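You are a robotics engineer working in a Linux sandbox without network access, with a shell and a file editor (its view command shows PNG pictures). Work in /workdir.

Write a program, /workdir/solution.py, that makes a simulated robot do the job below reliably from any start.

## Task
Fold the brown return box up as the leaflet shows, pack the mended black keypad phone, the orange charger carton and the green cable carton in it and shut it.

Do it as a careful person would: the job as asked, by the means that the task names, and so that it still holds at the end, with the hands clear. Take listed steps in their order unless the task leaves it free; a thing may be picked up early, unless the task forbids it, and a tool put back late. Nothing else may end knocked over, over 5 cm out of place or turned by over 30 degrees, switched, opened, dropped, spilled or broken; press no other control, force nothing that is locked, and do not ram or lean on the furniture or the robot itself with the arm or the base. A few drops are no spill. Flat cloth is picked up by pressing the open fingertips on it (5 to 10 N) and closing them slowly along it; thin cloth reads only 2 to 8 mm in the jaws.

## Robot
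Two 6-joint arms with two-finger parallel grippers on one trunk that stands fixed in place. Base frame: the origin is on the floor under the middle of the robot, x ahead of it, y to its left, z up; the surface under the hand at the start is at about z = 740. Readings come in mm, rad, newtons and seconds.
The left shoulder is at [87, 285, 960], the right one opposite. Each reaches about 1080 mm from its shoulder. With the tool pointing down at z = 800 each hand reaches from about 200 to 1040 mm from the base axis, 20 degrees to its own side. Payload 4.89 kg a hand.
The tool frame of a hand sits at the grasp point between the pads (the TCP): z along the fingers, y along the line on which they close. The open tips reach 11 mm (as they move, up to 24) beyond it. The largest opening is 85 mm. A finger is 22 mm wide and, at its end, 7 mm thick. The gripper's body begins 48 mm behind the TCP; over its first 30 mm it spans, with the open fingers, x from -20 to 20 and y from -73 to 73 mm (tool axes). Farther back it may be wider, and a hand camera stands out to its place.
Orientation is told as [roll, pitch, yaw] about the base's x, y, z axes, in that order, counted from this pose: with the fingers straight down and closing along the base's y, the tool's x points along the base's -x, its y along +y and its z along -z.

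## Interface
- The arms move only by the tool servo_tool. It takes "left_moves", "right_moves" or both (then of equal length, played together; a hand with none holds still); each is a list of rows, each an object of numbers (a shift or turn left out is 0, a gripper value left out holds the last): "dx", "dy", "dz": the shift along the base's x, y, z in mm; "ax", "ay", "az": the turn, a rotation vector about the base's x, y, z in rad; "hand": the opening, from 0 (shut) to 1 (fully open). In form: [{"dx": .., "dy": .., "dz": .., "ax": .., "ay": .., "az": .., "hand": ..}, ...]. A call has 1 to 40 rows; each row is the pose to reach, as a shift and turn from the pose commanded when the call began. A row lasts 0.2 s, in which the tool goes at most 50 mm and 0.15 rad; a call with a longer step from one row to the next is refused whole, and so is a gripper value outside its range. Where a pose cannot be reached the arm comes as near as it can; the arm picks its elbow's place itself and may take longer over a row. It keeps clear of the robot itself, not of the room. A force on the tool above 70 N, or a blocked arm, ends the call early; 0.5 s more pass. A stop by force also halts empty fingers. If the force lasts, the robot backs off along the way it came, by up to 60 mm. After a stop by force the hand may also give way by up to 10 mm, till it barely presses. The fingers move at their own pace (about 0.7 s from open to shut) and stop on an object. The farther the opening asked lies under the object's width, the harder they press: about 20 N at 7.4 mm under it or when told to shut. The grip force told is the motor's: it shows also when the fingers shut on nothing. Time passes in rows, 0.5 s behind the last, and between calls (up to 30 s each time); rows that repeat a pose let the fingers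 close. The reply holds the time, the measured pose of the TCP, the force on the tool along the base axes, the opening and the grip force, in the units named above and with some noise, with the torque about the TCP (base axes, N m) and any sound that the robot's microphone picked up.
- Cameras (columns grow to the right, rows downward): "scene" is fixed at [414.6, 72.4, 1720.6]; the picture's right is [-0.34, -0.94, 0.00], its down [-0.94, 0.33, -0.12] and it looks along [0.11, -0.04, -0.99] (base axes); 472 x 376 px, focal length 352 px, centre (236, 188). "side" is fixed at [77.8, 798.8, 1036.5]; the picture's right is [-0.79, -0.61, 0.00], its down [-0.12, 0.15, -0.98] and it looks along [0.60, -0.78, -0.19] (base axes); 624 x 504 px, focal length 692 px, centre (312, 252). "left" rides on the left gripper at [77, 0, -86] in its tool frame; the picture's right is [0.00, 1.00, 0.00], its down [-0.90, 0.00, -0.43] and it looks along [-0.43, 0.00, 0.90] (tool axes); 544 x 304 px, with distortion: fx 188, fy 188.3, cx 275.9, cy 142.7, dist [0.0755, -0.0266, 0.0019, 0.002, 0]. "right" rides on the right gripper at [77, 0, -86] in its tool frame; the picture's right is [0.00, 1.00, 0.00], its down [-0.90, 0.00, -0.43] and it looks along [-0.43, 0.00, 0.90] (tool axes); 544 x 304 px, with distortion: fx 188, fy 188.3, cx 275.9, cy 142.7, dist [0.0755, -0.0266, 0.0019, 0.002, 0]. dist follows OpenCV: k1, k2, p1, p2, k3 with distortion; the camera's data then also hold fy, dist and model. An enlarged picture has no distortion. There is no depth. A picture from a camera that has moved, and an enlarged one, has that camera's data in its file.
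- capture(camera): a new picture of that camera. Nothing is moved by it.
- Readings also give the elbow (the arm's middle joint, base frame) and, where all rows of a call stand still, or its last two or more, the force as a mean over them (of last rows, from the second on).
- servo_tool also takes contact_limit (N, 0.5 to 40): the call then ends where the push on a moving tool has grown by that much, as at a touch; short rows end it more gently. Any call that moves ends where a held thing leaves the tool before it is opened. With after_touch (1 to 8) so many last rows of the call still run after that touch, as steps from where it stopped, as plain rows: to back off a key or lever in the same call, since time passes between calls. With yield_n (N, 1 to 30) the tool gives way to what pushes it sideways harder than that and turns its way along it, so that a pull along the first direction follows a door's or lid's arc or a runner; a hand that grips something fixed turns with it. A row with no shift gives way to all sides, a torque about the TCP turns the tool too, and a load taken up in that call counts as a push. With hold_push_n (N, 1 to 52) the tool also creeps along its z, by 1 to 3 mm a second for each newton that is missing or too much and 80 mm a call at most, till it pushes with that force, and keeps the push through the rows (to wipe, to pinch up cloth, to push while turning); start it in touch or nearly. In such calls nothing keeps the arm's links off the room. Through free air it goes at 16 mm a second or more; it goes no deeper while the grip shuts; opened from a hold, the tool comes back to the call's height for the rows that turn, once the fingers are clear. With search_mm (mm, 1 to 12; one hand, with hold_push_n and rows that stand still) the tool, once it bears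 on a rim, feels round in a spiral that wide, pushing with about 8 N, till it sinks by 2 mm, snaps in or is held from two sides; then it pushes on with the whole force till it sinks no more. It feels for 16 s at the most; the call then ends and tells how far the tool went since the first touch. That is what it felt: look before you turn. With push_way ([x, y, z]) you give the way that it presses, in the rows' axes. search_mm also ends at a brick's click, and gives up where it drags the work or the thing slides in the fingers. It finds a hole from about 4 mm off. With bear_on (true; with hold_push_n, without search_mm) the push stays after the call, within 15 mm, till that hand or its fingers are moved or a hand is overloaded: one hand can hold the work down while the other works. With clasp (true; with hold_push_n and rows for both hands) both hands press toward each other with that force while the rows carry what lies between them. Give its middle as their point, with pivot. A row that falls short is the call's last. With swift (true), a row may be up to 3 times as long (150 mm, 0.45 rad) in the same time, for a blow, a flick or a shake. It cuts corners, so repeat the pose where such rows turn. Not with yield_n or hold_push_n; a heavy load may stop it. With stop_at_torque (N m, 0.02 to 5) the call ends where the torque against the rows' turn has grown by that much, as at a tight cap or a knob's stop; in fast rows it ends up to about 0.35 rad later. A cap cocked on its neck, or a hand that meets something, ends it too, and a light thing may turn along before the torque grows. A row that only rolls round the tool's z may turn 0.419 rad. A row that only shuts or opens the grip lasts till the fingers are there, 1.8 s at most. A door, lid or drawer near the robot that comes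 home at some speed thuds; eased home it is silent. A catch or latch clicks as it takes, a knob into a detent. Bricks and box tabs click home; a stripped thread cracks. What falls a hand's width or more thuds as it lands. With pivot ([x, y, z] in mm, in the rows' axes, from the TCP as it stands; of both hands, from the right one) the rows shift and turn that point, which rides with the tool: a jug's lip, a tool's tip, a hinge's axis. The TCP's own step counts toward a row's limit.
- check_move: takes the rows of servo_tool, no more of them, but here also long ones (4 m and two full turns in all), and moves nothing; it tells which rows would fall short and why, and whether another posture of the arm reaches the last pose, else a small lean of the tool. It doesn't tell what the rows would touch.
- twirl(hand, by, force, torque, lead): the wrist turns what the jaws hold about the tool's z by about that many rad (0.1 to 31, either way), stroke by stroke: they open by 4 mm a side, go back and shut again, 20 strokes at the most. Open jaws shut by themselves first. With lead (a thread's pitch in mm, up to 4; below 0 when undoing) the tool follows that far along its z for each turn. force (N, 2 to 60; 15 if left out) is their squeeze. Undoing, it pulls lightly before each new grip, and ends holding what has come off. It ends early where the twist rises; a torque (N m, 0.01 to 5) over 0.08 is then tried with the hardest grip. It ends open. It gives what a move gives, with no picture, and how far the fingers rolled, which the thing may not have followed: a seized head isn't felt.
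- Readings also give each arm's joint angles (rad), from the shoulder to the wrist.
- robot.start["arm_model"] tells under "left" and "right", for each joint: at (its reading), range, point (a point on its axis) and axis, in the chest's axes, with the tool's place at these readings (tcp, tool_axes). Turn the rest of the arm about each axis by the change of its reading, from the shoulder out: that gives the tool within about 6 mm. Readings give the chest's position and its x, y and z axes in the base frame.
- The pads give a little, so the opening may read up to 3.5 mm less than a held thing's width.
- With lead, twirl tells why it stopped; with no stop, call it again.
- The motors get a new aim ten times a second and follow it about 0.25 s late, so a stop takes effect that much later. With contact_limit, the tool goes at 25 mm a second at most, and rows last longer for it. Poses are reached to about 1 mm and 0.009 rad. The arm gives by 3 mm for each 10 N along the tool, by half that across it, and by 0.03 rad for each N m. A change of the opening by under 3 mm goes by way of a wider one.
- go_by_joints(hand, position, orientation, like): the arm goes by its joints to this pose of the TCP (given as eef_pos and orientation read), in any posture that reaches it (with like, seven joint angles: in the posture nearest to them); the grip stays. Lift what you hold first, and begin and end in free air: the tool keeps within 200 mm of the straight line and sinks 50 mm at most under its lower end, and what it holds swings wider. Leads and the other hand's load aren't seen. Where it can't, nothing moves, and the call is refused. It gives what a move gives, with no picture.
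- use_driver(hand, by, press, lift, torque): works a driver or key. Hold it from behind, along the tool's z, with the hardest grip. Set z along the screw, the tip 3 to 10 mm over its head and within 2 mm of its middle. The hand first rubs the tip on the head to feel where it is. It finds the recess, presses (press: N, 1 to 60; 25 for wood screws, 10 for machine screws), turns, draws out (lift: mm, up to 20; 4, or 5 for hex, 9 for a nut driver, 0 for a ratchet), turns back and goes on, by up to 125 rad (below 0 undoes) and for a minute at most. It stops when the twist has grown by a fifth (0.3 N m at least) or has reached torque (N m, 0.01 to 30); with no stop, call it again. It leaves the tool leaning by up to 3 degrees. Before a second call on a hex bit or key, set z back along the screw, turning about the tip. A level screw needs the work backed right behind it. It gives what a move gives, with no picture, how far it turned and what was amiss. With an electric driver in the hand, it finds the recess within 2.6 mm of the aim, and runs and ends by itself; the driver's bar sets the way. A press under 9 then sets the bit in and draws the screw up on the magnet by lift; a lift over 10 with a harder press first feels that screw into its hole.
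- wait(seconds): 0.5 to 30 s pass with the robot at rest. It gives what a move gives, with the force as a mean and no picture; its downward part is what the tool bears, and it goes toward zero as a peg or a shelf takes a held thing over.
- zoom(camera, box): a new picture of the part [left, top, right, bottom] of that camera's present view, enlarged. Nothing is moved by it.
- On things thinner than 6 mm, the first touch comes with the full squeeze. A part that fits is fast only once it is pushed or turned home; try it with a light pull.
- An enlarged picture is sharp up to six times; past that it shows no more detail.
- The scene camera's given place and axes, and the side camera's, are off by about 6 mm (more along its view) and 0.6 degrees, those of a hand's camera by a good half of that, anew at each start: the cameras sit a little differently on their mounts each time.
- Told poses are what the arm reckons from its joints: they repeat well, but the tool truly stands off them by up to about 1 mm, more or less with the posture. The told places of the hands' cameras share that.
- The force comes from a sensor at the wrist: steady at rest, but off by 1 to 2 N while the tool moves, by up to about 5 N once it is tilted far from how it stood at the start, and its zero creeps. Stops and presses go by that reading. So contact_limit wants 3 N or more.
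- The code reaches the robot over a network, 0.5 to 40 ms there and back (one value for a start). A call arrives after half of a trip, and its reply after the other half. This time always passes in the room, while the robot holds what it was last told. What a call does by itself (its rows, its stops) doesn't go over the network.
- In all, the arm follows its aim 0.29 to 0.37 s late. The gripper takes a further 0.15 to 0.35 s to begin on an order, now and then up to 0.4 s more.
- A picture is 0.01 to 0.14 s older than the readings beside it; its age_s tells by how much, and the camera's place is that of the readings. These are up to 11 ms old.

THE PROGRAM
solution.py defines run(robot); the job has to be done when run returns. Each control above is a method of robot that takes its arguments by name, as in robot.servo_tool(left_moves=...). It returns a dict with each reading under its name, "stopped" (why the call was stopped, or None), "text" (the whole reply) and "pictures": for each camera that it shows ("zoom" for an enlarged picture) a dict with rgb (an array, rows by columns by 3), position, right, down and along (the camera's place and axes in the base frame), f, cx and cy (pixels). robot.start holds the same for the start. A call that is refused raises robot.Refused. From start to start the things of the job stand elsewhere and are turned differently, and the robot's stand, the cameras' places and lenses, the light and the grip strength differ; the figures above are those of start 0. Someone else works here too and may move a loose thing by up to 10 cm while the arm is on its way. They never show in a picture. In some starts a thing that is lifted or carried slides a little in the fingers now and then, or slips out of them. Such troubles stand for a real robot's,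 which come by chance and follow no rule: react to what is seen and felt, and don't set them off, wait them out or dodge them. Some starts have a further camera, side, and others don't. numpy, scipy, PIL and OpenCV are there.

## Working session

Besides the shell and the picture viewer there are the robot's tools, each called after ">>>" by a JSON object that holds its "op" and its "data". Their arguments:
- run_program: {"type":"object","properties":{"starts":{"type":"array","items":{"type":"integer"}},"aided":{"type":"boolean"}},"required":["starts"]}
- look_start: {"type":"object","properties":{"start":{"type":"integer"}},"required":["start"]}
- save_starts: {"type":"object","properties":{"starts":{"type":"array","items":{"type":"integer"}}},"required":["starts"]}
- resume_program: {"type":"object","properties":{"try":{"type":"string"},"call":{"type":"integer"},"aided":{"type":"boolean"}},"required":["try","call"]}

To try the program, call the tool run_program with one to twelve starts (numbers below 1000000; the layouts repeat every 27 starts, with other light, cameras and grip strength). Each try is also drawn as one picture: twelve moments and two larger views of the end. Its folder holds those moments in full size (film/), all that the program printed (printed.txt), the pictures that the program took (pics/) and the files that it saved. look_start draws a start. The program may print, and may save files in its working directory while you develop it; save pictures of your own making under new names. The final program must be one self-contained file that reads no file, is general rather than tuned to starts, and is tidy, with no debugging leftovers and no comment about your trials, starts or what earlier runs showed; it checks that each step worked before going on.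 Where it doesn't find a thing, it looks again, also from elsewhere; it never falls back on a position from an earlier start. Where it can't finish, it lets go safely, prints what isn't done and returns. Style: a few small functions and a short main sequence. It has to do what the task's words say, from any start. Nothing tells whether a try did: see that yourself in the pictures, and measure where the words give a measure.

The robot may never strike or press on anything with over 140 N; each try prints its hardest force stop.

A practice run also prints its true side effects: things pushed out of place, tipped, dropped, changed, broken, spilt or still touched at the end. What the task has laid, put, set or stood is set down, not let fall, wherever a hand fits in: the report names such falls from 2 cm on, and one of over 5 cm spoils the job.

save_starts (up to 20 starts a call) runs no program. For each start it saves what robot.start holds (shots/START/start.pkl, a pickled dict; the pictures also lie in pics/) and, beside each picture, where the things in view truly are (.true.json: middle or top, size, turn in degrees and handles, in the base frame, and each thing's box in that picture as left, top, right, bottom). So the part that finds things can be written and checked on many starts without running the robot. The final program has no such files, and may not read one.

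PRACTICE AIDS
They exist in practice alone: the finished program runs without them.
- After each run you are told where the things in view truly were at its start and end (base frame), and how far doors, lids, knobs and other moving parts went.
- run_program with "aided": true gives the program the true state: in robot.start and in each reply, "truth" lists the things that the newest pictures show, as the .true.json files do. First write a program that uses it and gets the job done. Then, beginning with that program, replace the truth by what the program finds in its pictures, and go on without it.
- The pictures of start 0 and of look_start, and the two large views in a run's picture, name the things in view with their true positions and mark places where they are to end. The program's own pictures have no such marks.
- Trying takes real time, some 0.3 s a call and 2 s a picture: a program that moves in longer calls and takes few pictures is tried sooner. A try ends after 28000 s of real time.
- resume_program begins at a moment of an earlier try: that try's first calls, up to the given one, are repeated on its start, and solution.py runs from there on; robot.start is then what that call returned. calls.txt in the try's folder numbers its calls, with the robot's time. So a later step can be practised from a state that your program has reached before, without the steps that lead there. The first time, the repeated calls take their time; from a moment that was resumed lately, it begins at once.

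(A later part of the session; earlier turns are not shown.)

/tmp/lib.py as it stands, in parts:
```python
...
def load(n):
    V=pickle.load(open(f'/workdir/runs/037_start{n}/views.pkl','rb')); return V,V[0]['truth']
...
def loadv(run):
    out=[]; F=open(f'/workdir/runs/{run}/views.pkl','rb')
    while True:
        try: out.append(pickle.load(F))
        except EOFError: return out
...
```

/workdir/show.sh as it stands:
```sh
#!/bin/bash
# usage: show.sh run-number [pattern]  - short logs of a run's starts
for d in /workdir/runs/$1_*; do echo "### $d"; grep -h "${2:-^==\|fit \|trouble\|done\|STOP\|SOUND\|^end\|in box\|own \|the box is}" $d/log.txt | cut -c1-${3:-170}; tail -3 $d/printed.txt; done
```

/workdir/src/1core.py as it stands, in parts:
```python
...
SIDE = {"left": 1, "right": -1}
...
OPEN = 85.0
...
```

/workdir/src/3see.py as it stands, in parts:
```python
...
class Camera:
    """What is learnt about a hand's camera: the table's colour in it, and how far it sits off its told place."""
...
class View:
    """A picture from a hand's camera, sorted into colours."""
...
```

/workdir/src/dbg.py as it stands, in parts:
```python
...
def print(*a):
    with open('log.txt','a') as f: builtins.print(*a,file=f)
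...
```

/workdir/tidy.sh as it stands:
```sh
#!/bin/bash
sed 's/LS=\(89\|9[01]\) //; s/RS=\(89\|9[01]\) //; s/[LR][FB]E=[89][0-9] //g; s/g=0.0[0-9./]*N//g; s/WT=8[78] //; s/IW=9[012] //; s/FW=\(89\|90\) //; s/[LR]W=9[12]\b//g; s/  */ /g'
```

>>> {"op": "run_program", "data": {"starts": [19,10,14,15,20,23], "aided": true}}

```text
start 19: the program ran to its end; ended at 458 s after 273 calls; force stops 0; side effects: none; picture: runs/054_start19/film.png
truly, at the start (base frame, mm): brown return box middle [334.0, 181.0, 741.0], turned -86.0 degrees; mended black keypad phone middle [463.0, -78.0, 748.0], turned -87.0 degrees; brown return box inside top [336.0, 181.0, 743.0], turned -86.0 degrees; orange charger carton middle [356.0, -49.0, 752.0], turned -34.0 degrees; green cable carton middle [575.0, -94.0, 749.0], turned 37.0 degrees; green bench cloth middle [524.0, -326.0, 765.0], its own corners [[444.0, -311.0, 755.0], [441.0, -386.0, 745.0], [488.0, -369.0, 767.0], [549.0, -216.0, 741.0]], 22% lying open; box folding leaflet middle [799.0, 136.0, 873.0], turned -90.0 degrees; brown return box lid flap middle [574.0, 200.0, 741.0], turned to 0.0 degrees (shut 90.0, open 0.0); brown return box left lid wing middle [493.0, 303.0, 741.0], turned to 0.0 degrees (shut 90.0, open 0.0); brown return box lid middle [499.0, 194.0, 741.0], turned to -0.0 degrees (shut 90.0, open 0.0); small white spray middle [468.0, -505.0, 798.0], turned -90.0 degrees; brown return box left back ear middle [409.0, 307.0, 741.0], turned to 0.0 degrees (shut 90.0, open 0.0); brown return box back wall middle [419.0, 188.0, 741.0], turned to -0.0 degrees (shut 90.0, open 0.0); brown return box right lid wing middle [510.0, 85.0, 741.0], turned to 0.0 degrees (shut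 90.0, open 0.0); caddy leaflet middle [782.0, -630.0, 873.0], turned -90.0 degrees; yellow polishing cloth middle [303.0, -322.0, 760.0], its own corners [[377.0, -271.0, 741.0], [360.0, -364.0, 743.0], [238.0, -398.0, 741.0], [324.0, -259.0, 750.0]], 24% lying open
truly, at the end (base frame, mm): brown return box middle [388.0, 220.0, 741.0], turned -87.0 degrees; mended black keypad phone middle [413.0, 250.0, 751.0], turned 3.0 degrees; brown return box inside top [390.0, 220.0, 743.0], turned -87.0 degrees; orange charger carton middle [392.0, 171.0, 755.0], turned -88.0 degrees; green cable carton middle [364.0, 244.0, 752.0], turned 2.0 degrees; brown return box left lid wing middle [389.0, 312.0, 771.0], turned to 91.4 degrees (shut 90.0, open 0.0); brown return box right lid wing middle [397.0, 129.0, 771.0], turned to 91.0 degrees (shut 90.0, open 0.0); brown return box left side middle [384.0, 316.0, 765.0], turned to 89.9 degrees (shut 90.0, open 0.0); brown return box right side middle [393.0, 124.0, 765.0], turned to 89.9 degrees (shut 90.0, open 0.0); brown return box lid middle [396.0, 220.0, 788.0], turned to 93.3 degrees (shut 90.0, open 0.0); brown return box left back ear middle [443.0, 293.0, 765.0], turned to 89.4 degrees (shut 90.0, open 0.0); brown return box right front ear middle [333.0, 150.0, 765.0], turned to 89.6 degrees (shut 90.0, open 0.0); brown return box left front ear middle [327.0, 284.0, 765.0], turned to 89.6 degrees (shut 90.0, open 0.0); brown return box right back ear middle [450.0, 153.0, 765.0], turned to 89.4 degrees (shut 90.0, open 0.0); brown return box wall top middle [330.0, 217.0, 789.0], turned to 86.7 degrees (shut 90.0, open 0.0); brown return box lid flap middle [338.0, 218.0, 768.0], turned to 86.3 degrees (shut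 90.0, open 0.0)
truly, parts that move: brown return box lid flap turns from 90 (shut) to 0 (open) degrees: 0 at the start, 0 to 118.2 on the way, 86.3 at the end; brown return box left lid wing turns from 90 (shut) to 0 (open) degrees: 0 at the start, 0 to 161 on the way, 91.4 at the end; brown return box lid turns from 90 (shut) to 0 (open) degrees: -0 at the start, -0.2 to 93.3 on the way, 93.3 at the end; brown return box left back ear turns from 90 (shut) to 0 (open) degrees: 0 at the start, -74.2 to 170.9 on the way, 89.4 at the end; brown return box back wall turns from 90 (shut) to 0 (open) degrees: -0 at the start, -0.1 to 90.5 on the way, 87.3 at the end; brown return box right lid wing turns from 90 (shut) to 0 (open) degrees: 0 at the start, 0 to 160 on the way, 91 at the end; brown return box left side turns from 90 (shut) to 0 (open) degrees: 0 at the start, 0 to 159.5 on the way, 89.9 at the end; brown return box right back ear turns from 90 (shut) to 0 (open) degrees: 0 at the start, -70.7 to 171.3 on the way, 89.4 at the end

start 10: the program ran to its end; ended at 516 s after 297 calls; force stops 0; side effects: none; picture: runs/054_start10/film.png
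truly, at the start (base frame, mm): brown return box middle [491.0, 146.0, 741.0], turned 28.0 degrees; mended black keypad phone middle [553.0, -93.0, 748.0], turned -156.0 degrees; brown return box inside top [490.0, 148.0, 743.0], turned 28.0 degrees; orange charger carton middle [372.0, -65.0, 752.0], turned 21.0 degrees; green cable carton middle [638.0, -105.0, 749.0], turned -3.0 degrees; brown return box right back ear middle [557.0, 277.0, 741.0], turned to 0.0 degrees (shut 90.0, open 0.0); brown return box right side middle [597.0, 202.0, 741.0], turned to 0.0 degrees (shut 90.0, open 0.0); brown return box right lid wing middle [509.0, 346.0, 741.0], turned to 0.0 degrees (shut 90.0, open 0.0); brown return box back wall middle [451.0, 222.0, 741.0], turned to -0.0 degrees (shut 90.0, open 0.0); brown return box right front ear middle [638.0, 125.0, 741.0], turned to -0.0 degrees (shut 90.0, open 0.0); green bench cloth middle [574.0, -326.0, 765.0], its own corners [[494.0, -311.0, 755.0], [491.0, -386.0, 745.0], [538.0, -369.0, 767.0], [599.0, -216.0, 741.0]], 22% lying open; brown return box lid middle [414.0, 292.0, 741.0], turned to -0.0 degrees (shut 90.0, open 0.0); brown return box front wall middle [531.0, 71.0, 741.0], turned to -0.0 degrees (shut 90.0, open 0.0); brown return box inner wall middle [555.0, 24.0, 741.0], turned to -0.0 degrees (shut 90.0, open 0.0); brown return box wall top middle [543.0, 47.0, 741.0], turned to -0.0 degrees (shut 90.0, open 0.0); brown return box left front ear middle [425.0, 13.0, 741.0], turned to -0.0 degrees (shut 90.0, open 0.0)
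truly, at the end (base frame, mm): brown return box middle [414.0, 219.0, 741.0], turned -88.0 degrees; mended black keypad phone middle [438.0, 250.0, 751.0], turned 2.0 degrees; brown return box inside top [416.0, 219.0, 743.0], turned -88.0 degrees; orange charger carton middle [418.0, 170.0, 755.0], turned 93.0 degrees; green cable carton middle [389.0, 244.0, 752.0], turned 1.0 degrees; brown return box right lid wing middle [422.0, 128.0, 771.0], turned to 92.9 degrees (shut 90.0, open 0.0); brown return box left lid wing middle [415.0, 311.0, 771.0], turned to 91.7 degrees (shut 90.0, open 0.0); brown return box right side middle [418.0, 123.0, 765.0], turned to 90.1 degrees (shut 90.0, open 0.0); brown return box left side middle [411.0, 316.0, 765.0], turned to 90.3 degrees (shut 90.0, open 0.0); brown return box lid middle [421.0, 220.0, 789.0], turned to 92.6 degrees (shut 90.0, open 0.0); brown return box left back ear middle [470.0, 291.0, 765.0], turned to 89.4 degrees (shut 90.0, open 0.0); brown return box right front ear middle [358.0, 150.0, 765.0], turned to 89.6 degrees (shut 90.0, open 0.0); brown return box right back ear middle [475.0, 151.0, 765.0], turned to 89.4 degrees (shut 90.0, open 0.0); brown return box left front ear middle [353.0, 284.0, 765.0], turned to 89.6 degrees (shut 90.0, open 0.0); brown return box wall top middle [356.0, 217.0, 789.0], turned to 87.9 degrees (shut 90.0, open 0.0); brown return box lid flap middle [364.0, 217.0, 770.0], turned to 87.0 degrees (shut 90.0, open 0.0)
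truly, parts that move: brown return box right back ear turns from 90 (shut) to 0 (open) degrees: 0 at the start, -73.3 to 172 on the way, 89.4 at the end; brown return box right side turns from 90 (shut) to 0 (open) degrees: 0 at the start, -0.1 to 159.3 on the way, 90.1 at the end; brown return box right lid wing turns from 90 (shut) to 0 (open) degrees: 0 at the start, 0 to 163.4 on the way, 92.9 at the end; brown return box back wall turns from 90 (shut) to 0 (open) degrees: -0 at the start, -0.1 to 90.5 on the way, 87.3 at the end; brown return box right front ear turns from 90 (shut) to 0 (open) degrees: -0 at the start, -73.3 to 165.9 on the way, 89.6 at the end; brown return box lid turns from 90 (shut) to 0 (open) degrees: -0 at the start, -0.2 to 92.6 on the way, 92.6 at the end; brown return box front wall turns from 90 (shut) to 0 (open) degrees: -0 at the start, -0 to 90.6 on the way, 89.4 at the end; brown return box inner wall turns from 90 (shut) to 0 (open) degrees: -0 at the start, -0 to 108.9 on the way, 91.3 at the end

start 14: the program ran to its end; ended at 485 s after 286 calls; force stops 0; side effects: none; picture: runs/054_start14/film.png
truly, at the start (base frame, mm): brown return box middle [418.0, 168.0, 741.0], turned -36.0 degrees; mended black keypad phone middle [350.0, -219.0, 748.0], turned -180.0 degrees; brown return box inside top [419.0, 170.0, 743.0], turned -36.0 degrees; orange charger carton middle [372.0, -48.0, 752.0], turned -3.0 degrees; green cable carton middle [462.0, -153.0, 749.0], turned 136.0 degrees; green bench cloth middle [574.0, -426.0, 765.0], its own corners [[494.0, -411.0, 755.0], [491.0, -486.0, 745.0], [538.0, -469.0, 767.0], [599.0, -316.0, 741.0]], 22% lying open; brown return box back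 wall middle [467.0, 238.0, 741.0], turned to 0.0 degrees (shut 90.0, open 0.0); brown return box lid middle [514.0, 303.0, 741.0], turned to 0.0 degrees (shut 90.0, open 0.0); brown return box right back ear middle [565.0, 167.0, 741.0], turned to 0.0 degrees (shut 90.0, open 0.0); brown return box right lid wing middle [604.0, 241.0, 741.0], turned to 0.0 degrees (shut 90.0, open 0.0); brown return box lid flap middle [558.0, 364.0, 741.0], turned to 0.0 degrees (shut 90.0, open 0.0); brown return box right side middle [515.0, 98.0, 741.0], turned to 0.0 degrees (shut 90.0, open 0.0); brown return box left lid wing middle [427.0, 369.0, 741.0], turned to 0.0 degrees (shut 90.0, open 0.0); brown return box left back ear middle [370.0, 307.0, 741.0], turned to 0.0 degrees (shut 90.0, open 0.0); brown return box left side middle [320.0, 238.0, 741.0], turned to 0.0 degrees (shut 90.0, open 0.0); brown return box front wall middle [368.0, 99.0, 741.0], turned to -0.0 degrees (shut 90.0, open 0.0)
truly, at the end (base frame, mm): brown return box middle [417.0, 130.0, 741.0], turned -88.0 degrees; mended black keypad phone middle [443.0, 158.0, 751.0], turned 2.0 degrees; brown return box inside top [419.0, 130.0, 743.0], turned -88.0 degrees; orange charger carton middle [422.0, 79.0, 755.0], turned -88.0 degrees; green cable carton middle [393.0, 154.0, 752.0], turned -178.0 degrees; brown return box left lid wing middle [419.0, 221.0, 772.0], turned to 91.4 degrees (shut 90.0, open 0.0); brown return box right lid wing middle [425.0, 39.0, 772.0], turned to 92.3 degrees (shut 90.0, open 0.0); brown return box right side middle [421.0, 33.0, 765.0], turned to 90.2 degrees (shut 90.0, open 0.0); brown return box left side middle [414.0, 226.0, 765.0], turned to 90.3 degrees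 (shut 90.0, open 0.0); brown return box lid middle [425.0, 130.0, 789.0], turned to 92.3 degrees (shut 90.0, open 0.0); brown return box left back ear middle [473.0, 202.0, 765.0], turned to 89.4 degrees (shut 90.0, open 0.0); brown return box right front ear middle [361.0, 61.0, 765.0], turned to 89.6 degrees (shut 90.0, open 0.0); brown return box right back ear middle [478.0, 62.0, 765.0], turned to 89.4 degrees (shut 90.0, open 0.0); brown return box left front ear middle [357.0, 195.0, 765.0], turned to 89.6 degrees (shut 90.0, open 0.0); brown return box wall top middle [359.0, 128.0, 789.0], turned to 88.0 degrees (shut 90.0, open 0.0); brown return box lid flap middle [367.0, 128.0, 770.0], turned to 87.3 degrees (shut 90.0, open 0.0)
truly, parts that move: brown return box back wall turns from 90 (shut) to 0 (open) degrees: 0 at the start, -0.1 to 90.5 on the way, 87.3 at the end; brown return box lid turns from 90 (shut) to 0 (open) degrees: 0 at the start, -0.2 to 92.3 on the way, 92.3 at the end; brown return box right back ear turns from 90 (shut) to 0 (open) degrees: 0 at the start, -72.7 to 171.9 on the way, 89.4 at the end; brown return box right lid wing turns from 90 (shut) to 0 (open) degrees: 0 at the start, 0 to 162.5 on the way, 92.3 at the end; brown return box lid flap turns from 90 (shut) to 0 (open) degrees: 0 at the start, 0 to 119.5 on the way, 87.3 at the end; brown return box right side turns from 90 (shut) to 0 (open) degrees: 0 at the start, 0 to 159.1 on the way, 90.2 at the end; brown return box left lid wing turns from 90 (shut) to 0 (open) degrees: 0 at the start, 0 to 161 on the way, 91.4 at the end; brown return box left back ear turns from 90 (shut) to 0 (open) degrees: 0 at the start, -73.7 to 171 on the way, 89.4 at the end

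start 15: the program ran to its end; ended at 534 s after 350 calls; force stops 1, the hardest at 70 N; side effects: none; picture: runs/054_start15/film.png
truly, at the start (base frame, mm): brown return box middle [543.0, 176.0, 741.0], turned -76.0 degrees; mended black keypad phone middle [510.0, -92.0, 748.0], turned 51.0 degrees; brown return box inside top [545.0, 177.0, 743.0], turned -76.0 degrees; orange charger carton middle [632.0, -80.0, 752.0], turned -145.0 degrees; green cable carton middle [745.0, -60.0, 749.0], turned 173.0 degrees; yellow polishing cloth middle [503.0, -372.0, 760.0], its own corners [[577.0, -321.0, 741.0], [560.0, -414.0, 743.0], [438.0, -448.0, 741.0], [524.0, -309.0, 750.0]], 24% lying open; brown return box left lid wing middle [679.0, 323.0, 741.0], turned to 0.0 degrees (shut 90.0, open 0.0); brown return box left back ear middle [596.0, 313.0, 741.0], turned to 0.0 degrees (shut 90.0, open 0.0); brown return box lid middle [703.0, 217.0, 741.0], turned to -0.0 degrees (shut 90.0, open 0.0); green bench cloth middle [724.0, -376.0, 765.0], its own corners [[644.0, -361.0, 755.0], [641.0, -436.0, 745.0], [688.0, -419.0, 767.0], [749.0, -266.0, 741.0]], 22% lying open; brown return box lid flap middle [777.0, 235.0, 741.0], turned to 0.0 degrees (shut 90.0, open 0.0); brown return box back wall middle [626.0, 197.0, 741.0], turned to -0.0 degrees (shut 90.0, open 0.0); brown return box left side middle [514.0, 293.0, 741.0], turned to 0.0 degrees (shut 90.0, open 0.0); brown return box right front ear middle [488.0, 38.0, 741.0], turned to -0.0 degrees (shut 90.0, open 0.0); brown return box right side middle [573.0, 60.0, 741.0], turned to 0.0 degrees (shut 90.0, open 0.0); brown return box right lid wing middle [733.0, 112.0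, 741.0], turned to 0.0 degrees (shut 90.0, open 0.0)
truly, at the end (base frame, mm): brown return box middle [405.0, 219.0, 741.0], turned -89.0 degrees; mended black keypad phone middle [510.0, -92.0, 748.0], turned 51.0 degrees; brown return box inside top [406.0, 219.0, 743.0], turned -89.0 degrees; orange charger carton middle [632.0, -80.0, 752.0], turned -145.0 degrees; green cable carton middle [745.0, -60.0, 749.0], turned 173.0 degrees; brown return box right side middle [406.0, 123.0, 765.0], turned to 90.6 degrees (shut 90.0, open 0.0); brown return box right front ear middle [347.0, 151.0, 765.0], turned to 89.6 degrees (shut 90.0, open 0.0); brown return box right back ear middle [466.0, 151.0, 765.0], turned to 85.8 degrees (shut 90.0, open 0.0); brown return box wall top middle [346.0, 218.0, 789.0], turned to 87.0 degrees (shut 90.0, open 0.0); brown return box left side middle [402.0, 340.0, 742.0], turned to 0.2 degrees (shut 90.0, open 0.0); brown return box inner wall middle [350.0, 218.0, 766.0], turned to 92.2 degrees (shut 90.0, open 0.0); brown return box front wall middle [343.0, 218.0, 765.0], turned to 89.3 degrees (shut 90.0, open 0.0); brown return box left back ear middle [487.0, 341.0, 742.0], turned to 1.2 degrees (shut 90.0, open 0.0); brown return box left front ear middle [315.0, 338.0, 742.0], turned to 0.1 degrees (shut 90.0, open 0.0); brown return box left lid wing middle [565.0, 314.0, 774.0], turned to 91.6 degrees (shut 90.0, open 0.0); brown return box right lid wing middle [569.0, 131.0, 774.0], turned to 91.3 degrees (shut 90.0, open 0.0)
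truly, parts that move: brown return box left lid wing turns from 90 (shut) to 0 (open) degrees: 0 at the start, 0 to 160.6 on the way, 91.6 at the end; brown return box left back ear turns from 90 (shut) to 0 (open) degrees: 0 at the start, 0 to 3 on the way, 1.2 at the end; brown return box lid turns from 90 (shut) to 0 (open) degrees: -0 at the start, -0.1 to 21.9 on the way, 10.6 at the end; brown return box lid flap turns from 90 (shut) to 0 (open) degrees: 0 at the start, 0 to 117.5 on the way, 57.9 at the end; brown return box back wall turns from 90 (shut) to 0 (open) degrees: -0 at the start, -0.2 to 2.7 on the way, 2.4 at the end; brown return box left side turns from 90 (shut) to 0 (open) degrees: 0 at the start, 0 to 1.4 on the way, 0.2 at the end; brown return box right front ear turns from 90 (shut) to 0 (open) degrees: -0 at the start, -71.4 to 164.6 on the way, 89.6 at the end; brown return box right side turns from 90 (shut) to 0 (open) degrees: 0 at the start, 0 to 158.6 on the way, 90.6 at the end

start 20: the program ran to its end; ended at 541 s after 314 calls; force stops 1, the hardest at 70 N; side effects: none; picture: runs/054_start20/film.png
truly, at the start (base frame, mm): brown return box middle [610.0, 211.0, 741.0], turned 50.0 degrees; mended black keypad phone middle [430.0, 82.0, 748.0], turned 29.0 degrees; brown return box inside top [609.0, 212.0, 743.0], turned 50.0 degrees; orange charger carton middle [687.0, -79.0, 752.0], turned -9.0 degrees; green cable carton middle [549.0, -10.0, 749.0], turned 117.0 degrees; brown return box lid middle [483.0, 317.0, 741.0], turned to 0.0 degrees (shut 90.0, open 0.0); brown return box right lid wing middle [550.0, 403.0, 741.0], turned to 0.0 degrees (shut 90.0, open 0.0); brown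 return box back wall middle [544.0, 266.0, 741.0], turned to -0.0 degrees (shut 90.0, open 0.0); brown return box lid flap middle [425.0, 365.0, 741.0], turned to -0.0 degrees (shut 90.0, open 0.0); brown return box right back ear middle [621.0, 358.0, 741.0], turned to 0.0 degrees (shut 90.0, open 0.0); green bench cloth middle [674.0, -326.0, 765.0], its own corners [[594.0, -311.0, 755.0], [591.0, -386.0, 745.0], [638.0, -369.0, 767.0], [699.0, -216.0, 741.0]], 22% lying open; brown return box left lid wing middle [411.0, 234.0, 741.0], turned to 0.0 degrees (shut 90.0, open 0.0); brown return box right side middle [687.0, 304.0, 741.0], turned to 0.0 degrees (shut 90.0, open 0.0); brown return box left back ear middle [468.0, 173.0, 741.0], turned to 0.0 degrees (shut 90.0, open 0.0); brown return box left side middle [534.0, 119.0, 741.0], turned to 0.0 degrees (shut 90.0, open 0.0); brown return box front wall middle [676.0, 157.0, 741.0], turned to -0.0 degrees (shut 90.0, open 0.0)
truly, at the end (base frame, mm): brown return box middle [461.0, 220.0, 741.0], turned -88.0 degrees; mended black keypad phone middle [486.0, 250.0, 751.0], turned -178.0 degrees; brown return box inside top [463.0, 220.0, 743.0], turned -88.0 degrees; orange charger carton middle [466.0, 169.0, 755.0], turned -88.0 degrees; green cable carton middle [436.0, 244.0, 752.0], turned -178.0 degrees; brown return box right lid wing middle [468.0, 129.0, 772.0], turned to 91.2 degrees (shut 90.0, open 0.0); brown return box left lid wing middle [462.0, 312.0, 772.0], turned to 91.6 degrees (shut 90.0, open 0.0); brown return box right side middle [464.0, 124.0, 765.0], turned to 90.1 degrees (shut 90.0, open 0.0); brown return box left side middle [458.0, 316.0, 765.0], turned to 90.3 degrees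 (shut 90.0, open 0.0); brown return box lid middle [468.0, 220.0, 789.0], turned to 92.2 degrees (shut 90.0, open 0.0); brown return box right front ear middle [405.0, 151.0, 765.0], turned to 89.6 degrees (shut 90.0, open 0.0); brown return box left back ear middle [517.0, 292.0, 765.0], turned to 89.4 degrees (shut 90.0, open 0.0); brown return box right back ear middle [522.0, 152.0, 765.0], turned to 89.4 degrees (shut 90.0, open 0.0); brown return box left front ear middle [400.0, 285.0, 765.0], turned to 89.6 degrees (shut 90.0, open 0.0); brown return box wall top middle [402.0, 218.0, 789.0], turned to 86.8 degrees (shut 90.0, open 0.0); brown return box lid flap middle [411.0, 218.0, 770.0], turned to 87.3 degrees (shut 90.0, open 0.0)
truly, parts that move: brown return box lid turns from 90 (shut) to 0 (open) degrees: 0 at the start, -0.1 to 92.2 on the way, 92.2 at the end; brown return box right lid wing turns from 90 (shut) to 0 (open) degrees: 0 at the start, 0 to 160.6 on the way, 91.2 at the end; brown return box back wall turns from 90 (shut) to 0 (open) degrees: -0 at the start, -0.2 to 90.5 on the way, 87.2 at the end; brown return box lid flap turns from 90 (shut) to 0 (open) degrees: -0 at the start, -0 to 116.2 on the way, 87.3 at the end; brown return box right back ear turns from 90 (shut) to 0 (open) degrees: 0 at the start, -70 to 172 on the way, 89.4 at the end; brown return box left lid wing turns from 90 (shut) to 0 (open) degrees: 0 at the start, 0 to 161 on the way, 91.6 at the end; brown return box right side turns from 90 (shut) to 0 (open) degrees: 0 at the start, 0 to 158.2 on the way, 90.1 at the end; brown return box left back ear turns from 90 (shut) to 0 (open) degrees: 0 at the start, -73.6 to 169.7 on the way, 89.4 at the end

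start 23: the program ran to its end; ended at 522 s after 296 calls; force stops 0; side effects: none; picture: runs/054_start23/film.png
truly, at the start (base frame, mm): brown return box middle [519.0, 203.0, 741.0], turned 64.0 degrees; mended black keypad phone middle [421.0, -78.0, 748.0], turned -70.0 degrees; brown return box inside top [517.0, 203.0, 743.0], turned 64.0 degrees; orange charger carton middle [550.0, -112.0, 752.0], turned 89.0 degrees; green cable carton middle [709.0, 47.0, 749.0], turned -6.0 degrees; brown return box right back ear middle [495.0, 348.0, 741.0], turned to 0.0 degrees (shut 90.0, open 0.0); brown return box right side middle [571.0, 311.0, 741.0], turned to 0.0 degrees (shut 90.0, open 0.0); brown return box right lid wing middle [415.0, 374.0, 741.0], turned to 0.0 degrees (shut 90.0, open 0.0); green bench cloth middle [674.0, -326.0, 765.0], its own corners [[594.0, -311.0, 755.0], [591.0, -386.0, 745.0], [638.0, -369.0, 767.0], [699.0, -216.0, 741.0]], 22% lying open; yellow polishing cloth middle [453.0, -322.0, 760.0], its own corners [[527.0, -271.0, 741.0], [510.0, -364.0, 743.0], [388.0, -398.0, 741.0], [474.0, -259.0, 750.0]], 24% lying open; brown return box right front ear middle [650.0, 273.0, 741.0], turned to -0.0 degrees (shut 90.0, open 0.0); brown return box back wall middle [442.0, 240.0, 741.0], turned to -0.0 degrees (shut 90.0, open 0.0); brown return box lid middle [370.0, 275.0, 741.0], turned to -0.0 degrees (shut 90.0, open 0.0); brown return box front wall middle [596.0, 165.0, 741.0], turned to -0.0 degrees (shut 90.0, open 0.0); brown return box wall top middle [620.0, 154.0, 741.0], turned to -0.0 degrees (shut 90.0, open 0.0); brown return box lid flap middle [302.0, 308.0, 741.0], turned to -0.0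 degrees (shut 90.0, open 0.0)
truly, at the end (base frame, mm): brown return box middle [455.0, 221.0, 741.0], turned -88.0 degrees; mended black keypad phone middle [479.0, 251.0, 751.0], turned 1.0 degrees; brown return box inside top [457.0, 221.0, 743.0], turned -88.0 degrees; orange charger carton middle [458.0, 169.0, 755.0], turned 93.0 degrees; green cable carton middle [429.0, 244.0, 752.0], turned 1.0 degrees; brown return box right lid wing middle [462.0, 129.0, 771.0], turned to 91.9 degrees (shut 90.0, open 0.0); brown return box left lid wing middle [457.0, 312.0, 771.0], turned to 91.9 degrees (shut 90.0, open 0.0); brown return box right side middle [457.0, 124.0, 765.0], turned to 90.3 degrees (shut 90.0, open 0.0); brown return box left side middle [452.0, 317.0, 765.0], turned to 90.4 degrees (shut 90.0, open 0.0); brown return box lid middle [462.0, 221.0, 788.0], turned to 93.0 degrees (shut 90.0, open 0.0); brown return box left back ear middle [511.0, 292.0, 765.0], turned to 89.4 degrees (shut 90.0, open 0.0); brown return box right back ear middle [515.0, 152.0, 765.0], turned to 89.4 degrees (shut 90.0, open 0.0); brown return box right front ear middle [398.0, 152.0, 765.0], turned to 89.6 degrees (shut 90.0, open 0.0); brown return box left front ear middle [395.0, 286.0, 765.0], turned to 89.6 degrees (shut 90.0, open 0.0); brown return box wall top middle [396.0, 219.0, 789.0], turned to 86.8 degrees (shut 90.0, open 0.0); brown return box lid flap middle [405.0, 219.0, 769.0], turned to 86.6 degrees (shut 90.0, open 0.0)
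truly, parts that move: brown return box right back ear turns from 90 (shut) to 0 (open) degrees: 0 at the start, -69.5 to 172 on the way, 89.4 at the end; brown return box right side turns from 90 (shut) to 0 (open) degrees: 0 at the start, 0 to 158.1 on the way, 90.3 at the end; brown return box right lid wing turns from 90 (shut) to 0 (open) degrees: 0 at the start, 0 to 161.9 on the way, 91.9 at the end; brown return box right front ear turns from 90 (shut) to 0 (open) degrees: -0 at the start, -69.5 to 165.2 on the way, 89.6 at the end; brown return box back wall turns from 90 (shut) to 0 (open) degrees: -0 at the start, -0.1 to 90.5 on the way, 87.3 at the end; brown return box lid turns from 90 (shut) to 0 (open) degrees: -0 at the start, -0.2 to 93 on the way, 93 at the end; brown return box front wall turns from 90 (shut) to 0 (open) degrees: -0 at the start, -0 to 90.6 on the way, 89.4 at the end; brown return box wall top turns from 90 (shut) to 0 (open) degrees: -0 at the start, -0 to 98.5 on the way, 86.8 at the end
```

```bash
cd /workdir; ./show.sh 054 'trouble\|done\|STOP\|^end\|the box is' 170; sed -n '/== 1 /,/== 4/p' runs/054_start15/log.txt | cut -c1-210 | ./tidy.sh; grep -B6 -A6 STOP runs/054_start20/log.txt | cut -c1-210 | ./tidy.sh
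```

```text
### /workdir/runs/054_start10
the box is folded, packed and shut
end: calls 297 t 516.1 real 839
### /workdir/runs/054_start14
the box is folded, packed and shut
end: calls 286 t 485.1 real 824
### /workdir/runs/054_start15
   STOP stopped in row 7 (left hand): the force on the tool passed its limit at 70 N (the readings are from after the stop); the commanded pose is now the measured one
trouble: stopped in row 7 (left hand): the force on the tool passed its limit at 70 N (the readings are from after the stop); the commanded pose is now the measured one
trouble: the phone wasn't gripped
trouble: the phone isn't where it was seen
trouble: the phone isn't where it was seen
not done: I couldn't pack the phone
end: calls 350 t 533.5 real 877
### /workdir/runs/054_start19
the box is folded, packed and shut
end: calls 273 t 458.3 real 748
### /workdir/runs/054_start20
   STOP stopped in row 7 (left hand): the force on the tool passed its limit at 70 N (the readings are from after the stop); the commanded pose is now the measured one
trouble: stopped in row 7 (left hand): the force on the tool passed its limit at 70 N (the readings are from after the stop); the commanded pose is now the measured one
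the box is folded, packed and shut
end: calls 314 t 541.4 real 868
### /workdir/runs/054_start23
the box is folded, packed and shut
end: calls 296 t 521.9 real 841
== 1 fold the left side call 57 t 76 real 121
#59 t81 hold: r e=[-0.1 0. 11.9] F=[-7.1 -4.2 27.4] | [ 0. -0.1] 0 0 LS=1 RFE=-37 RBE=-37
#63 t86 edge low=-1.5 reach=-4.0 push=23.3: l e=[-0.5 6.9 0.2] F=[-1.7 23.4 1.4] | [ 1. -0.1] 0 0 LS=1 RFE=-37 RBE=-37
#64 t89 lifted: l e=[-0.4 0.6 -0.8] F=[ 0.7 0.5 -0.7] | [ 1. -0.1] 0 0 LS=1 RFE=-37 RBE=-37
#67 t95 over 155: l e=[-0.2 -0. -0.4] F=[0.2 0.1 0.4] | [1. 0.9] 0 0 LS=1 RFE=-37 RBE=-37
#68 t96 over 165: l e=[-0.2 0.5 -0. ] F=[ 0.2 0.3 -0.1] | [1. 0.9] 0 0 LS=1 RFE=-37 RBE=-37
 fit 0.97 [442.7 222.3] -0.3 err [-0.3 1.3] -0.3 tilt 0 LBE=-6(0) LFE=-36(-0) LS=9(1)
#77 t110 hold: r e=[-0.1 0.9 12. ] F=[-6.3 -2. 25.9] | [ 0.3 -0.3] 0 0 LS=1 RFE=-37 RBE=-37
#81 t115 edge low=-1.5 reach=-4.0 push=19.2: l e=[-0.1 6. 0.1] F=[-0.1 18.8 1.3] | [ 0.3 -0.3] 0 0 LS=1 RFE=-37 RBE=-37
#82 t118 lifted: l e=[ 0.2 0. -0.3] F=[ 0.6 0.4 -0.3] | [ 0.3 -0.3] 0 0 LS=1 RFE=-37 RBE=-37
#85 t124 over 155: l e=[-0.2 0.4 0. ] F=[0.3 0. 0.6] | [ 1.3 -0.3] 0 0 LS=1 RFE=-37 RBE=-37
#86 t124 over 165: l e=[0.2 0.6 0.1] F=[0.6 0.1 0.5] | [ 1.3 -0.3] 0 0 LS=1 RFE=-37 RBE=-37
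 fit 0.97 [443.2 222.4] -0.2 err [0.2 0.4] -0.2 tilt 0 LBE=-3(0) LFE=-36(-0) LS=6(1)
#95 t138 hold: r e=[-0.2 0.2 11.9] F=[-6.7 -4.5 26.6] | [ 0.8 -0.4] 0 0 LS=1 RFE=-37 RBE=-37
#99 t144 edge low=-1.5 reach=-4.0 push=18.9: l e=[-0.4 5.9 0.5] F=[ 0.1 18.7 1.3] | [ 0.8 -0.4] 0 0 LS=1 RFE=-37 RBE=-37
#100 t147 lifted: l e=[ 0.2 0.5 -0.1] F=[ 0.3 0.2 -0.4] | [ 0.8 -0.4] 0 0 RFE=-37 RBE=-37
#103 t152 over 155: l e=[ 0.1 0.6 -0.2] F=[0.2 0. 0.3] | [ 0.8 -0.4] 0 0 RFE=-37 RBE=-37
#104 t153 over 165: l e=[-0.3 0.6 0.3] F=[ 0.1 -0.1 0.2] | [ 0.8 -0.4] 0 0 RFE=-37 RBE=-37
 fit 0.93 [443.9 222.6] -0.3 err [-0.1 0.6] -0.3 tilt 0 LBE=-36(0) LFE=-36(-0) LS=87(0)
== 2 fold the left ears call 111 t 163 real 258
#113 t167 hold: r e=[ 0.6 0.3 11.8] F=[-5.6 -2.4 26.3] | [ 0.1 -0.6] 0 0 RFE=-37 RBE=-37
#116 t175 ear swept: l e=[-0.1 -0. -0.2] F=[ 0.4 -0.5 -0.2] | [ 1.1 -0.6] 0 0 RFE=-37 RBE=-37
#119 t184 ear swept: l e=[ 1. 0.6 -0.2] F=[-0.2 -0.3 -0.2] | [ 1.1 -0.6] 0 0 RFE=-37 RBE=-37
#122 t189 nudged: l e=[ 0.3 0.8 -0.1] F=[ 0.1 0.5 -0.3] | [ 1.1 -0.6] 0 0 RFE=-37 RBE=-37
 fit 0.96 [444.4 222.3] -0.1 err [0.4 0.3] -0.1 tilt 0 LBE=3(0) LFE=90(-0) LS=-6(0)
#130 t200 hold: r e=[-0.2 0.3 11.9] F=[-6.3 -4.1 27. ] | [ 0.6 -0.3] 0 0 RFE=-37 RBE=-37
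#133 t208 ear swept: l e=[0.6 0.5 0.2] F=[ 0.3 -0.3 -0.4] | [0.6 0.7] 0 0 RFE=-37 RBE=-37
#136 t216 ear swept: l e=[1. 0.8 0. ] F=[ 0.3 -0.1 0. ] | [0.6 0.7] 0 0 RFE=-37 RBE=-37
#139 t221 nudged: l e=[ 0.6 0.6 -0. ] F=[ 0.2 0.1 -0.1] | [0.6 0.7] 0 0 RFE=-37 RBE=-37
 fit 0.95 [444.6 223.2] -0.2 err [-0.5 1.2] -0.2 tilt 0 LBE=90(0) LFE=90(-0) LS=90(0)
== 3 fold the right ears call 145 t 229 real 368
#147 t233 hold: l e=[ 0.2 1.1 11.6] F=[-5.7 -2.3 35.9] | [ 0.5 -1.2] 0 0 RFE=-37 RBE=-37
#150 t241 ear swept: r e=[-0.8 -0. 0.2] F=[ 0.5 1.1 -0.3] | [ 0.5 -1.2] 0 0 RS=79 RFE=-37 RBE=170
#153 t250 ear swept: r e=[0.1 0.4 0.3] F=[-1.7 1. -0.5] | [5.4 0.8] 2 0 RS=78 RFE=165 RBE=86
#156 t255 nudged: r e=[ 0.4 -1.4 -0.2] F=[-0.1 -5.4 -0.6] | [5.4 0.8] 2 0 RS=92 RBE=86
 fit 0.92 [449.4 224.5] 2.4 err [-0.6 0.5] 0.4 tilt 0 RBE=90(86) RFE=90(84) RS=93(91)
== 4 fold the front wall call 162 t 262 real 423
#48 t74 carried: l e=[ 0.1 -2.8 1.4] F=[ 0.7 -6.8 -0.4] r e=[0. 2.5 0. ] F=[-0.1 7.2 1.5] | [ 1. -0.2] -0 0 RS=1
 fit 0.97 [562.3 185.1] 76.1 err [-0.8 -0.5] 0.1 tilt 0 
#59 t93 squeezed: l e=[0.1 2.1 0.5] F=[1.4 8.3 3.4] r e=[-0.3 -2.4 0.8] F=[ 1.4 -9.2 2.4] | [ 0. -0.7] -0 0 RS=1
#60 t98 carried: l e=[0.8 2.3 0.7] F=[-0.7 5.6 -0.2] r e=[-0.5 -2.7 -0.3] F=[ 0.4 -6.1 2.4] | [0. 0.] 0 0 
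 fit 0.98 [526. 224.8] -0.2 err [ 1. -0.2] -0.2 tilt 0 
== 0 fold the right side call 66 t 105 real 141
 STOP stopped in row 7 (left hand): the force on the tool passed its limit at 70 N (the readings are from after the stop); the commanded pose is now the measured one
trouble: stopped in row 7 (left hand): the force on the tool passed its limit at 70 N (the readings are from after the stop); the commanded pose is now the measured one
 fit 0.98 [525.7 224.9] -0.1 err [ 0.7 -1.1] -0.1 tilt 0 RBE=0(0) RFE=3(-0) RS=-3(0)
#75 t117 hold: l e=[ 0.4 0.1 11.8] F=[-8.4 -3.1 35.6] | [-0.7 1.1] 0 0 
#79 t123 edge low=-0.1 reach=-4.0 push=8.3: r e=[-0.2 -2.5 0.9] F=[ 0.3 -7.9 1.3] | [-0.7 1.1] 0 0 
#80 t126 lifted: r e=[ 0.2 -3.2 3.2] F=[-0.3 -9.8 4.7] | [0.3 1.1] 0 0 RS=51
#83 t132 over 155: r e=[-0.5 -2.3 6. ] F=[-3.1 -9.6 12. ] | [0.2 2.1] 0 0 RS=144 RFE=-20 RBE=-20
```

```bash
cd /workdir && sed -n '1,/== 1 /p' runs/054_start15/log.txt | cut -c1-210 | ./tidy.sh; python3 - <<'E'
import pickle,numpy as np,cv2
d=pickle.load(open('runs/054_start15/state0.pkl','rb')); print(d['corners'],d['box'])
I=np.argwhere(d['leaflet']); print(I.min(0)*3+(120,-480),I.max(0)*3+(120,-480))
E
```

```text
 fit 0.97 [543. 174.] 16.0 err [-0.6 -1.9] 2.0 tilt 0 
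 fit 0.97 [543. 176.7] 14.3 err [0.2 0.7] 0.3 tilt 0 
 phone [ 354.8 -111.2] -89 own 0.93 thing 0.93 share 0.69 err [-155.2 -19.2] -50
 charger carton [632.1 -80.9] -53 own 0.25 thing 0.98 share 0.81 err [ 0.1 -0.9] 2
 cable carton [745.3 -60.2] 83 own 0.29 thing 0.84 share 0.93 err [ 0.3 -0.2] -0
#25 t30 squeezed: l e=[-0.2 2.5 0.1] F=[-0.2 8.2 0.6] r e=[ 0.2 -2.8 0.6] F=[-0.1 -8.3 0.2] | [-0.2 -0.7] -0 0 
#26 t33 carried: l e=[0.4 2. 0.1] F=[-0.1 8.2 0.5] r e=[ 0.2 -2.7 -0.1] F=[-0.5 -7.4 0.5] | [1. 0.] 0 0 LS=1
 fit 0.97 [441.6 219.8] -0.1 err [ 0.6 -0.2] -0.1 tilt 0 
== 0 fold the right side call 32 t 40 real 64
 STOP stopped in row 7 (left hand): the force on the tool passed its limit at 70 N (the readings are from after the stop); the commanded pose is now the measured one
trouble: stopped in row 7 (left hand): the force on the tool passed its limit at 70 N (the readings are from after the stop); the commanded pose is now the measured one
 fit 0.97 [441.3 220. ] -0.2 err [ 0.3 -0. ] -0.2 tilt 0 RBE=0(0) RFE=-36(0) RS=0(1)
#41 t52 hold: l e=[-0.4 0.6 11.5] F=[-7.1 -1.7 39.5] | [-0.3 0. ] 0 0 LS=1
#45 t57 edge low=-0.4 reach=-4.0 push=10.7: r e=[-1.1 -3.4 0.4] F=[ -2.1 -10.3 2.7] | [-0.3 0. ] 0 0 LS=1
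#46 t60 lifted: r e=[-0.3 -1.8 1.6] F=[-1.4 -7.2 3.2] | [0.7 1. ] 0 0 LS=1 RS=54
#49 t66 over 155: r e=[-0.5 -2.1 5.3] F=[ -2.9 -10.3 13.2] | [0.7 1. ] 0 0 LS=1 RS=146 RFE=-23 RBE=-23
#50 t66 over 165: r e=[-0.6 -2.2 7.9] F=[ -2.6 -11.4 17. ] | [0.7 1. ] 0 0 LS=1 RS=152 RFE=-44 RBE=-44
 fit 0.97 [442. 221.1] -0.2 err [-0. 0.1] -0.2 tilt 0 RBE=-36(-37) RFE=-36(-37) RS=90(90)
== 1 fold the left side call 57 t 76 real 121
(array([ 249., -210.]), array([1017.,  537.])) (np.float64(441.5832573996854), np.float64(219.7514568788984), np.float64(-0.11608476342696478), np.float64(740.0))
[528 369] [1017  537]
```

View /workdir/runs/054_start15/film.png

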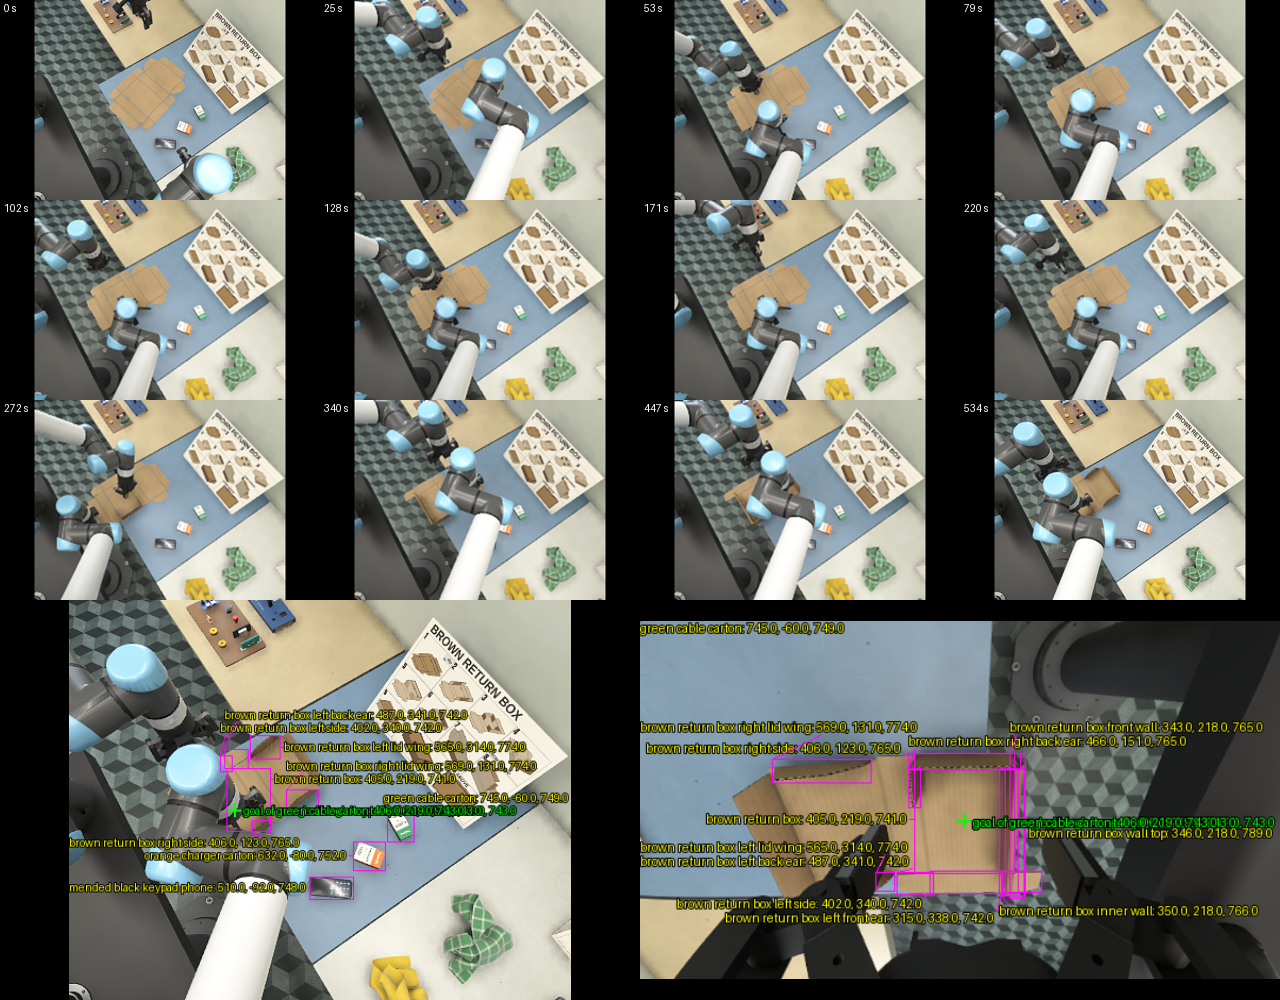

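```bash
cd /workdir && cat /tmp/lib.py; cat > /tmp/t1.py <<'E'
exec(open('/tmp/lib.py').read())
V=loadv(sys.argv[1])[:4]; cams={h:Camera() for h in SIDE}
views=[View(v['pic'],cams[v['hand']],OPEN) for v in V]
rows=[]
for v,d in zip(views,V):
    im=d['pic']['rgb'].copy(); m=im.copy(); m[v.masks['table']]=(0,0,255); m[v.masks['card']]=(255,128,0); rows.append(np.hstack([im,m]))
print([c.tint for c in cams.values()])
cv2.imwrite('/workdir/pics/m.png',np.vstack(rows)[...,::-1])
E
python3 /tmp/t1.py 054_start15
```

```text
import pickle,time,json,sys,glob
for f in sorted(glob.glob('/workdir/src/[0-9]*.py')): exec(open(f).read())
np.set_printoptions(precision=1,suppress=True,linewidth=200)
NAMES={'phone':'mended black keypad phone','charger carton':'orange charger carton','cable carton':'green cable carton'}
STARTS=[1, 2, 3, 5, 6, 8, 9, 10, 12, 14, 17, 19]
def load(n):
    V=pickle.load(open(f'/workdir/runs/037_start{n}/views.pkl','rb')); return V,V[0]['truth']
def tframe(t): return Frame(*t['centre'][:2],wrapped(t['yaw']+90))
def loadv(run):
    out=[]; F=open(f'/workdir/runs/{run}/views.pkl','rb')
    while True:
        try: out.append(pickle.load(F))
        except EOFError: return out
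def mkview(d):
    c=Camera(); c.error=d['error']; c.tint=d['tint']; return View(d['pic'],c,d['gap'])
def truefolds(T):
    T={**{k:{'now':0} for k in list(PANELS)+['lid flap','left lid wing','right lid wing']},**T}
    return {k:T[{'flap':'lid flap','left wing':'left lid wing','right wing':'right lid wing'}.get(k,k)]['now'] for k in PANELS if k!='floor' and 'tab' not in k}
def draw(view,d,solids,im=None,col=(255,0,0)):
    im=d['pic']['rgb'].copy() if im is None else im
    for c in solids:
        r=view.project(c).clip(-1.6,1.6); p=cv2.projectPoints(np.c_[r,np.ones(len(r))],np.zeros(3),np.zeros(3),view.lens,view.distortion)[0]
        cv2.polylines(im,[cv2.convexHull(np.round(p).astype(np.int32))],True,col,1)
    return im
[array([-0.3,  0.1,  5.1], dtype=float32), array([-0.2,  0.1,  5.1], dtype=float32)]
```

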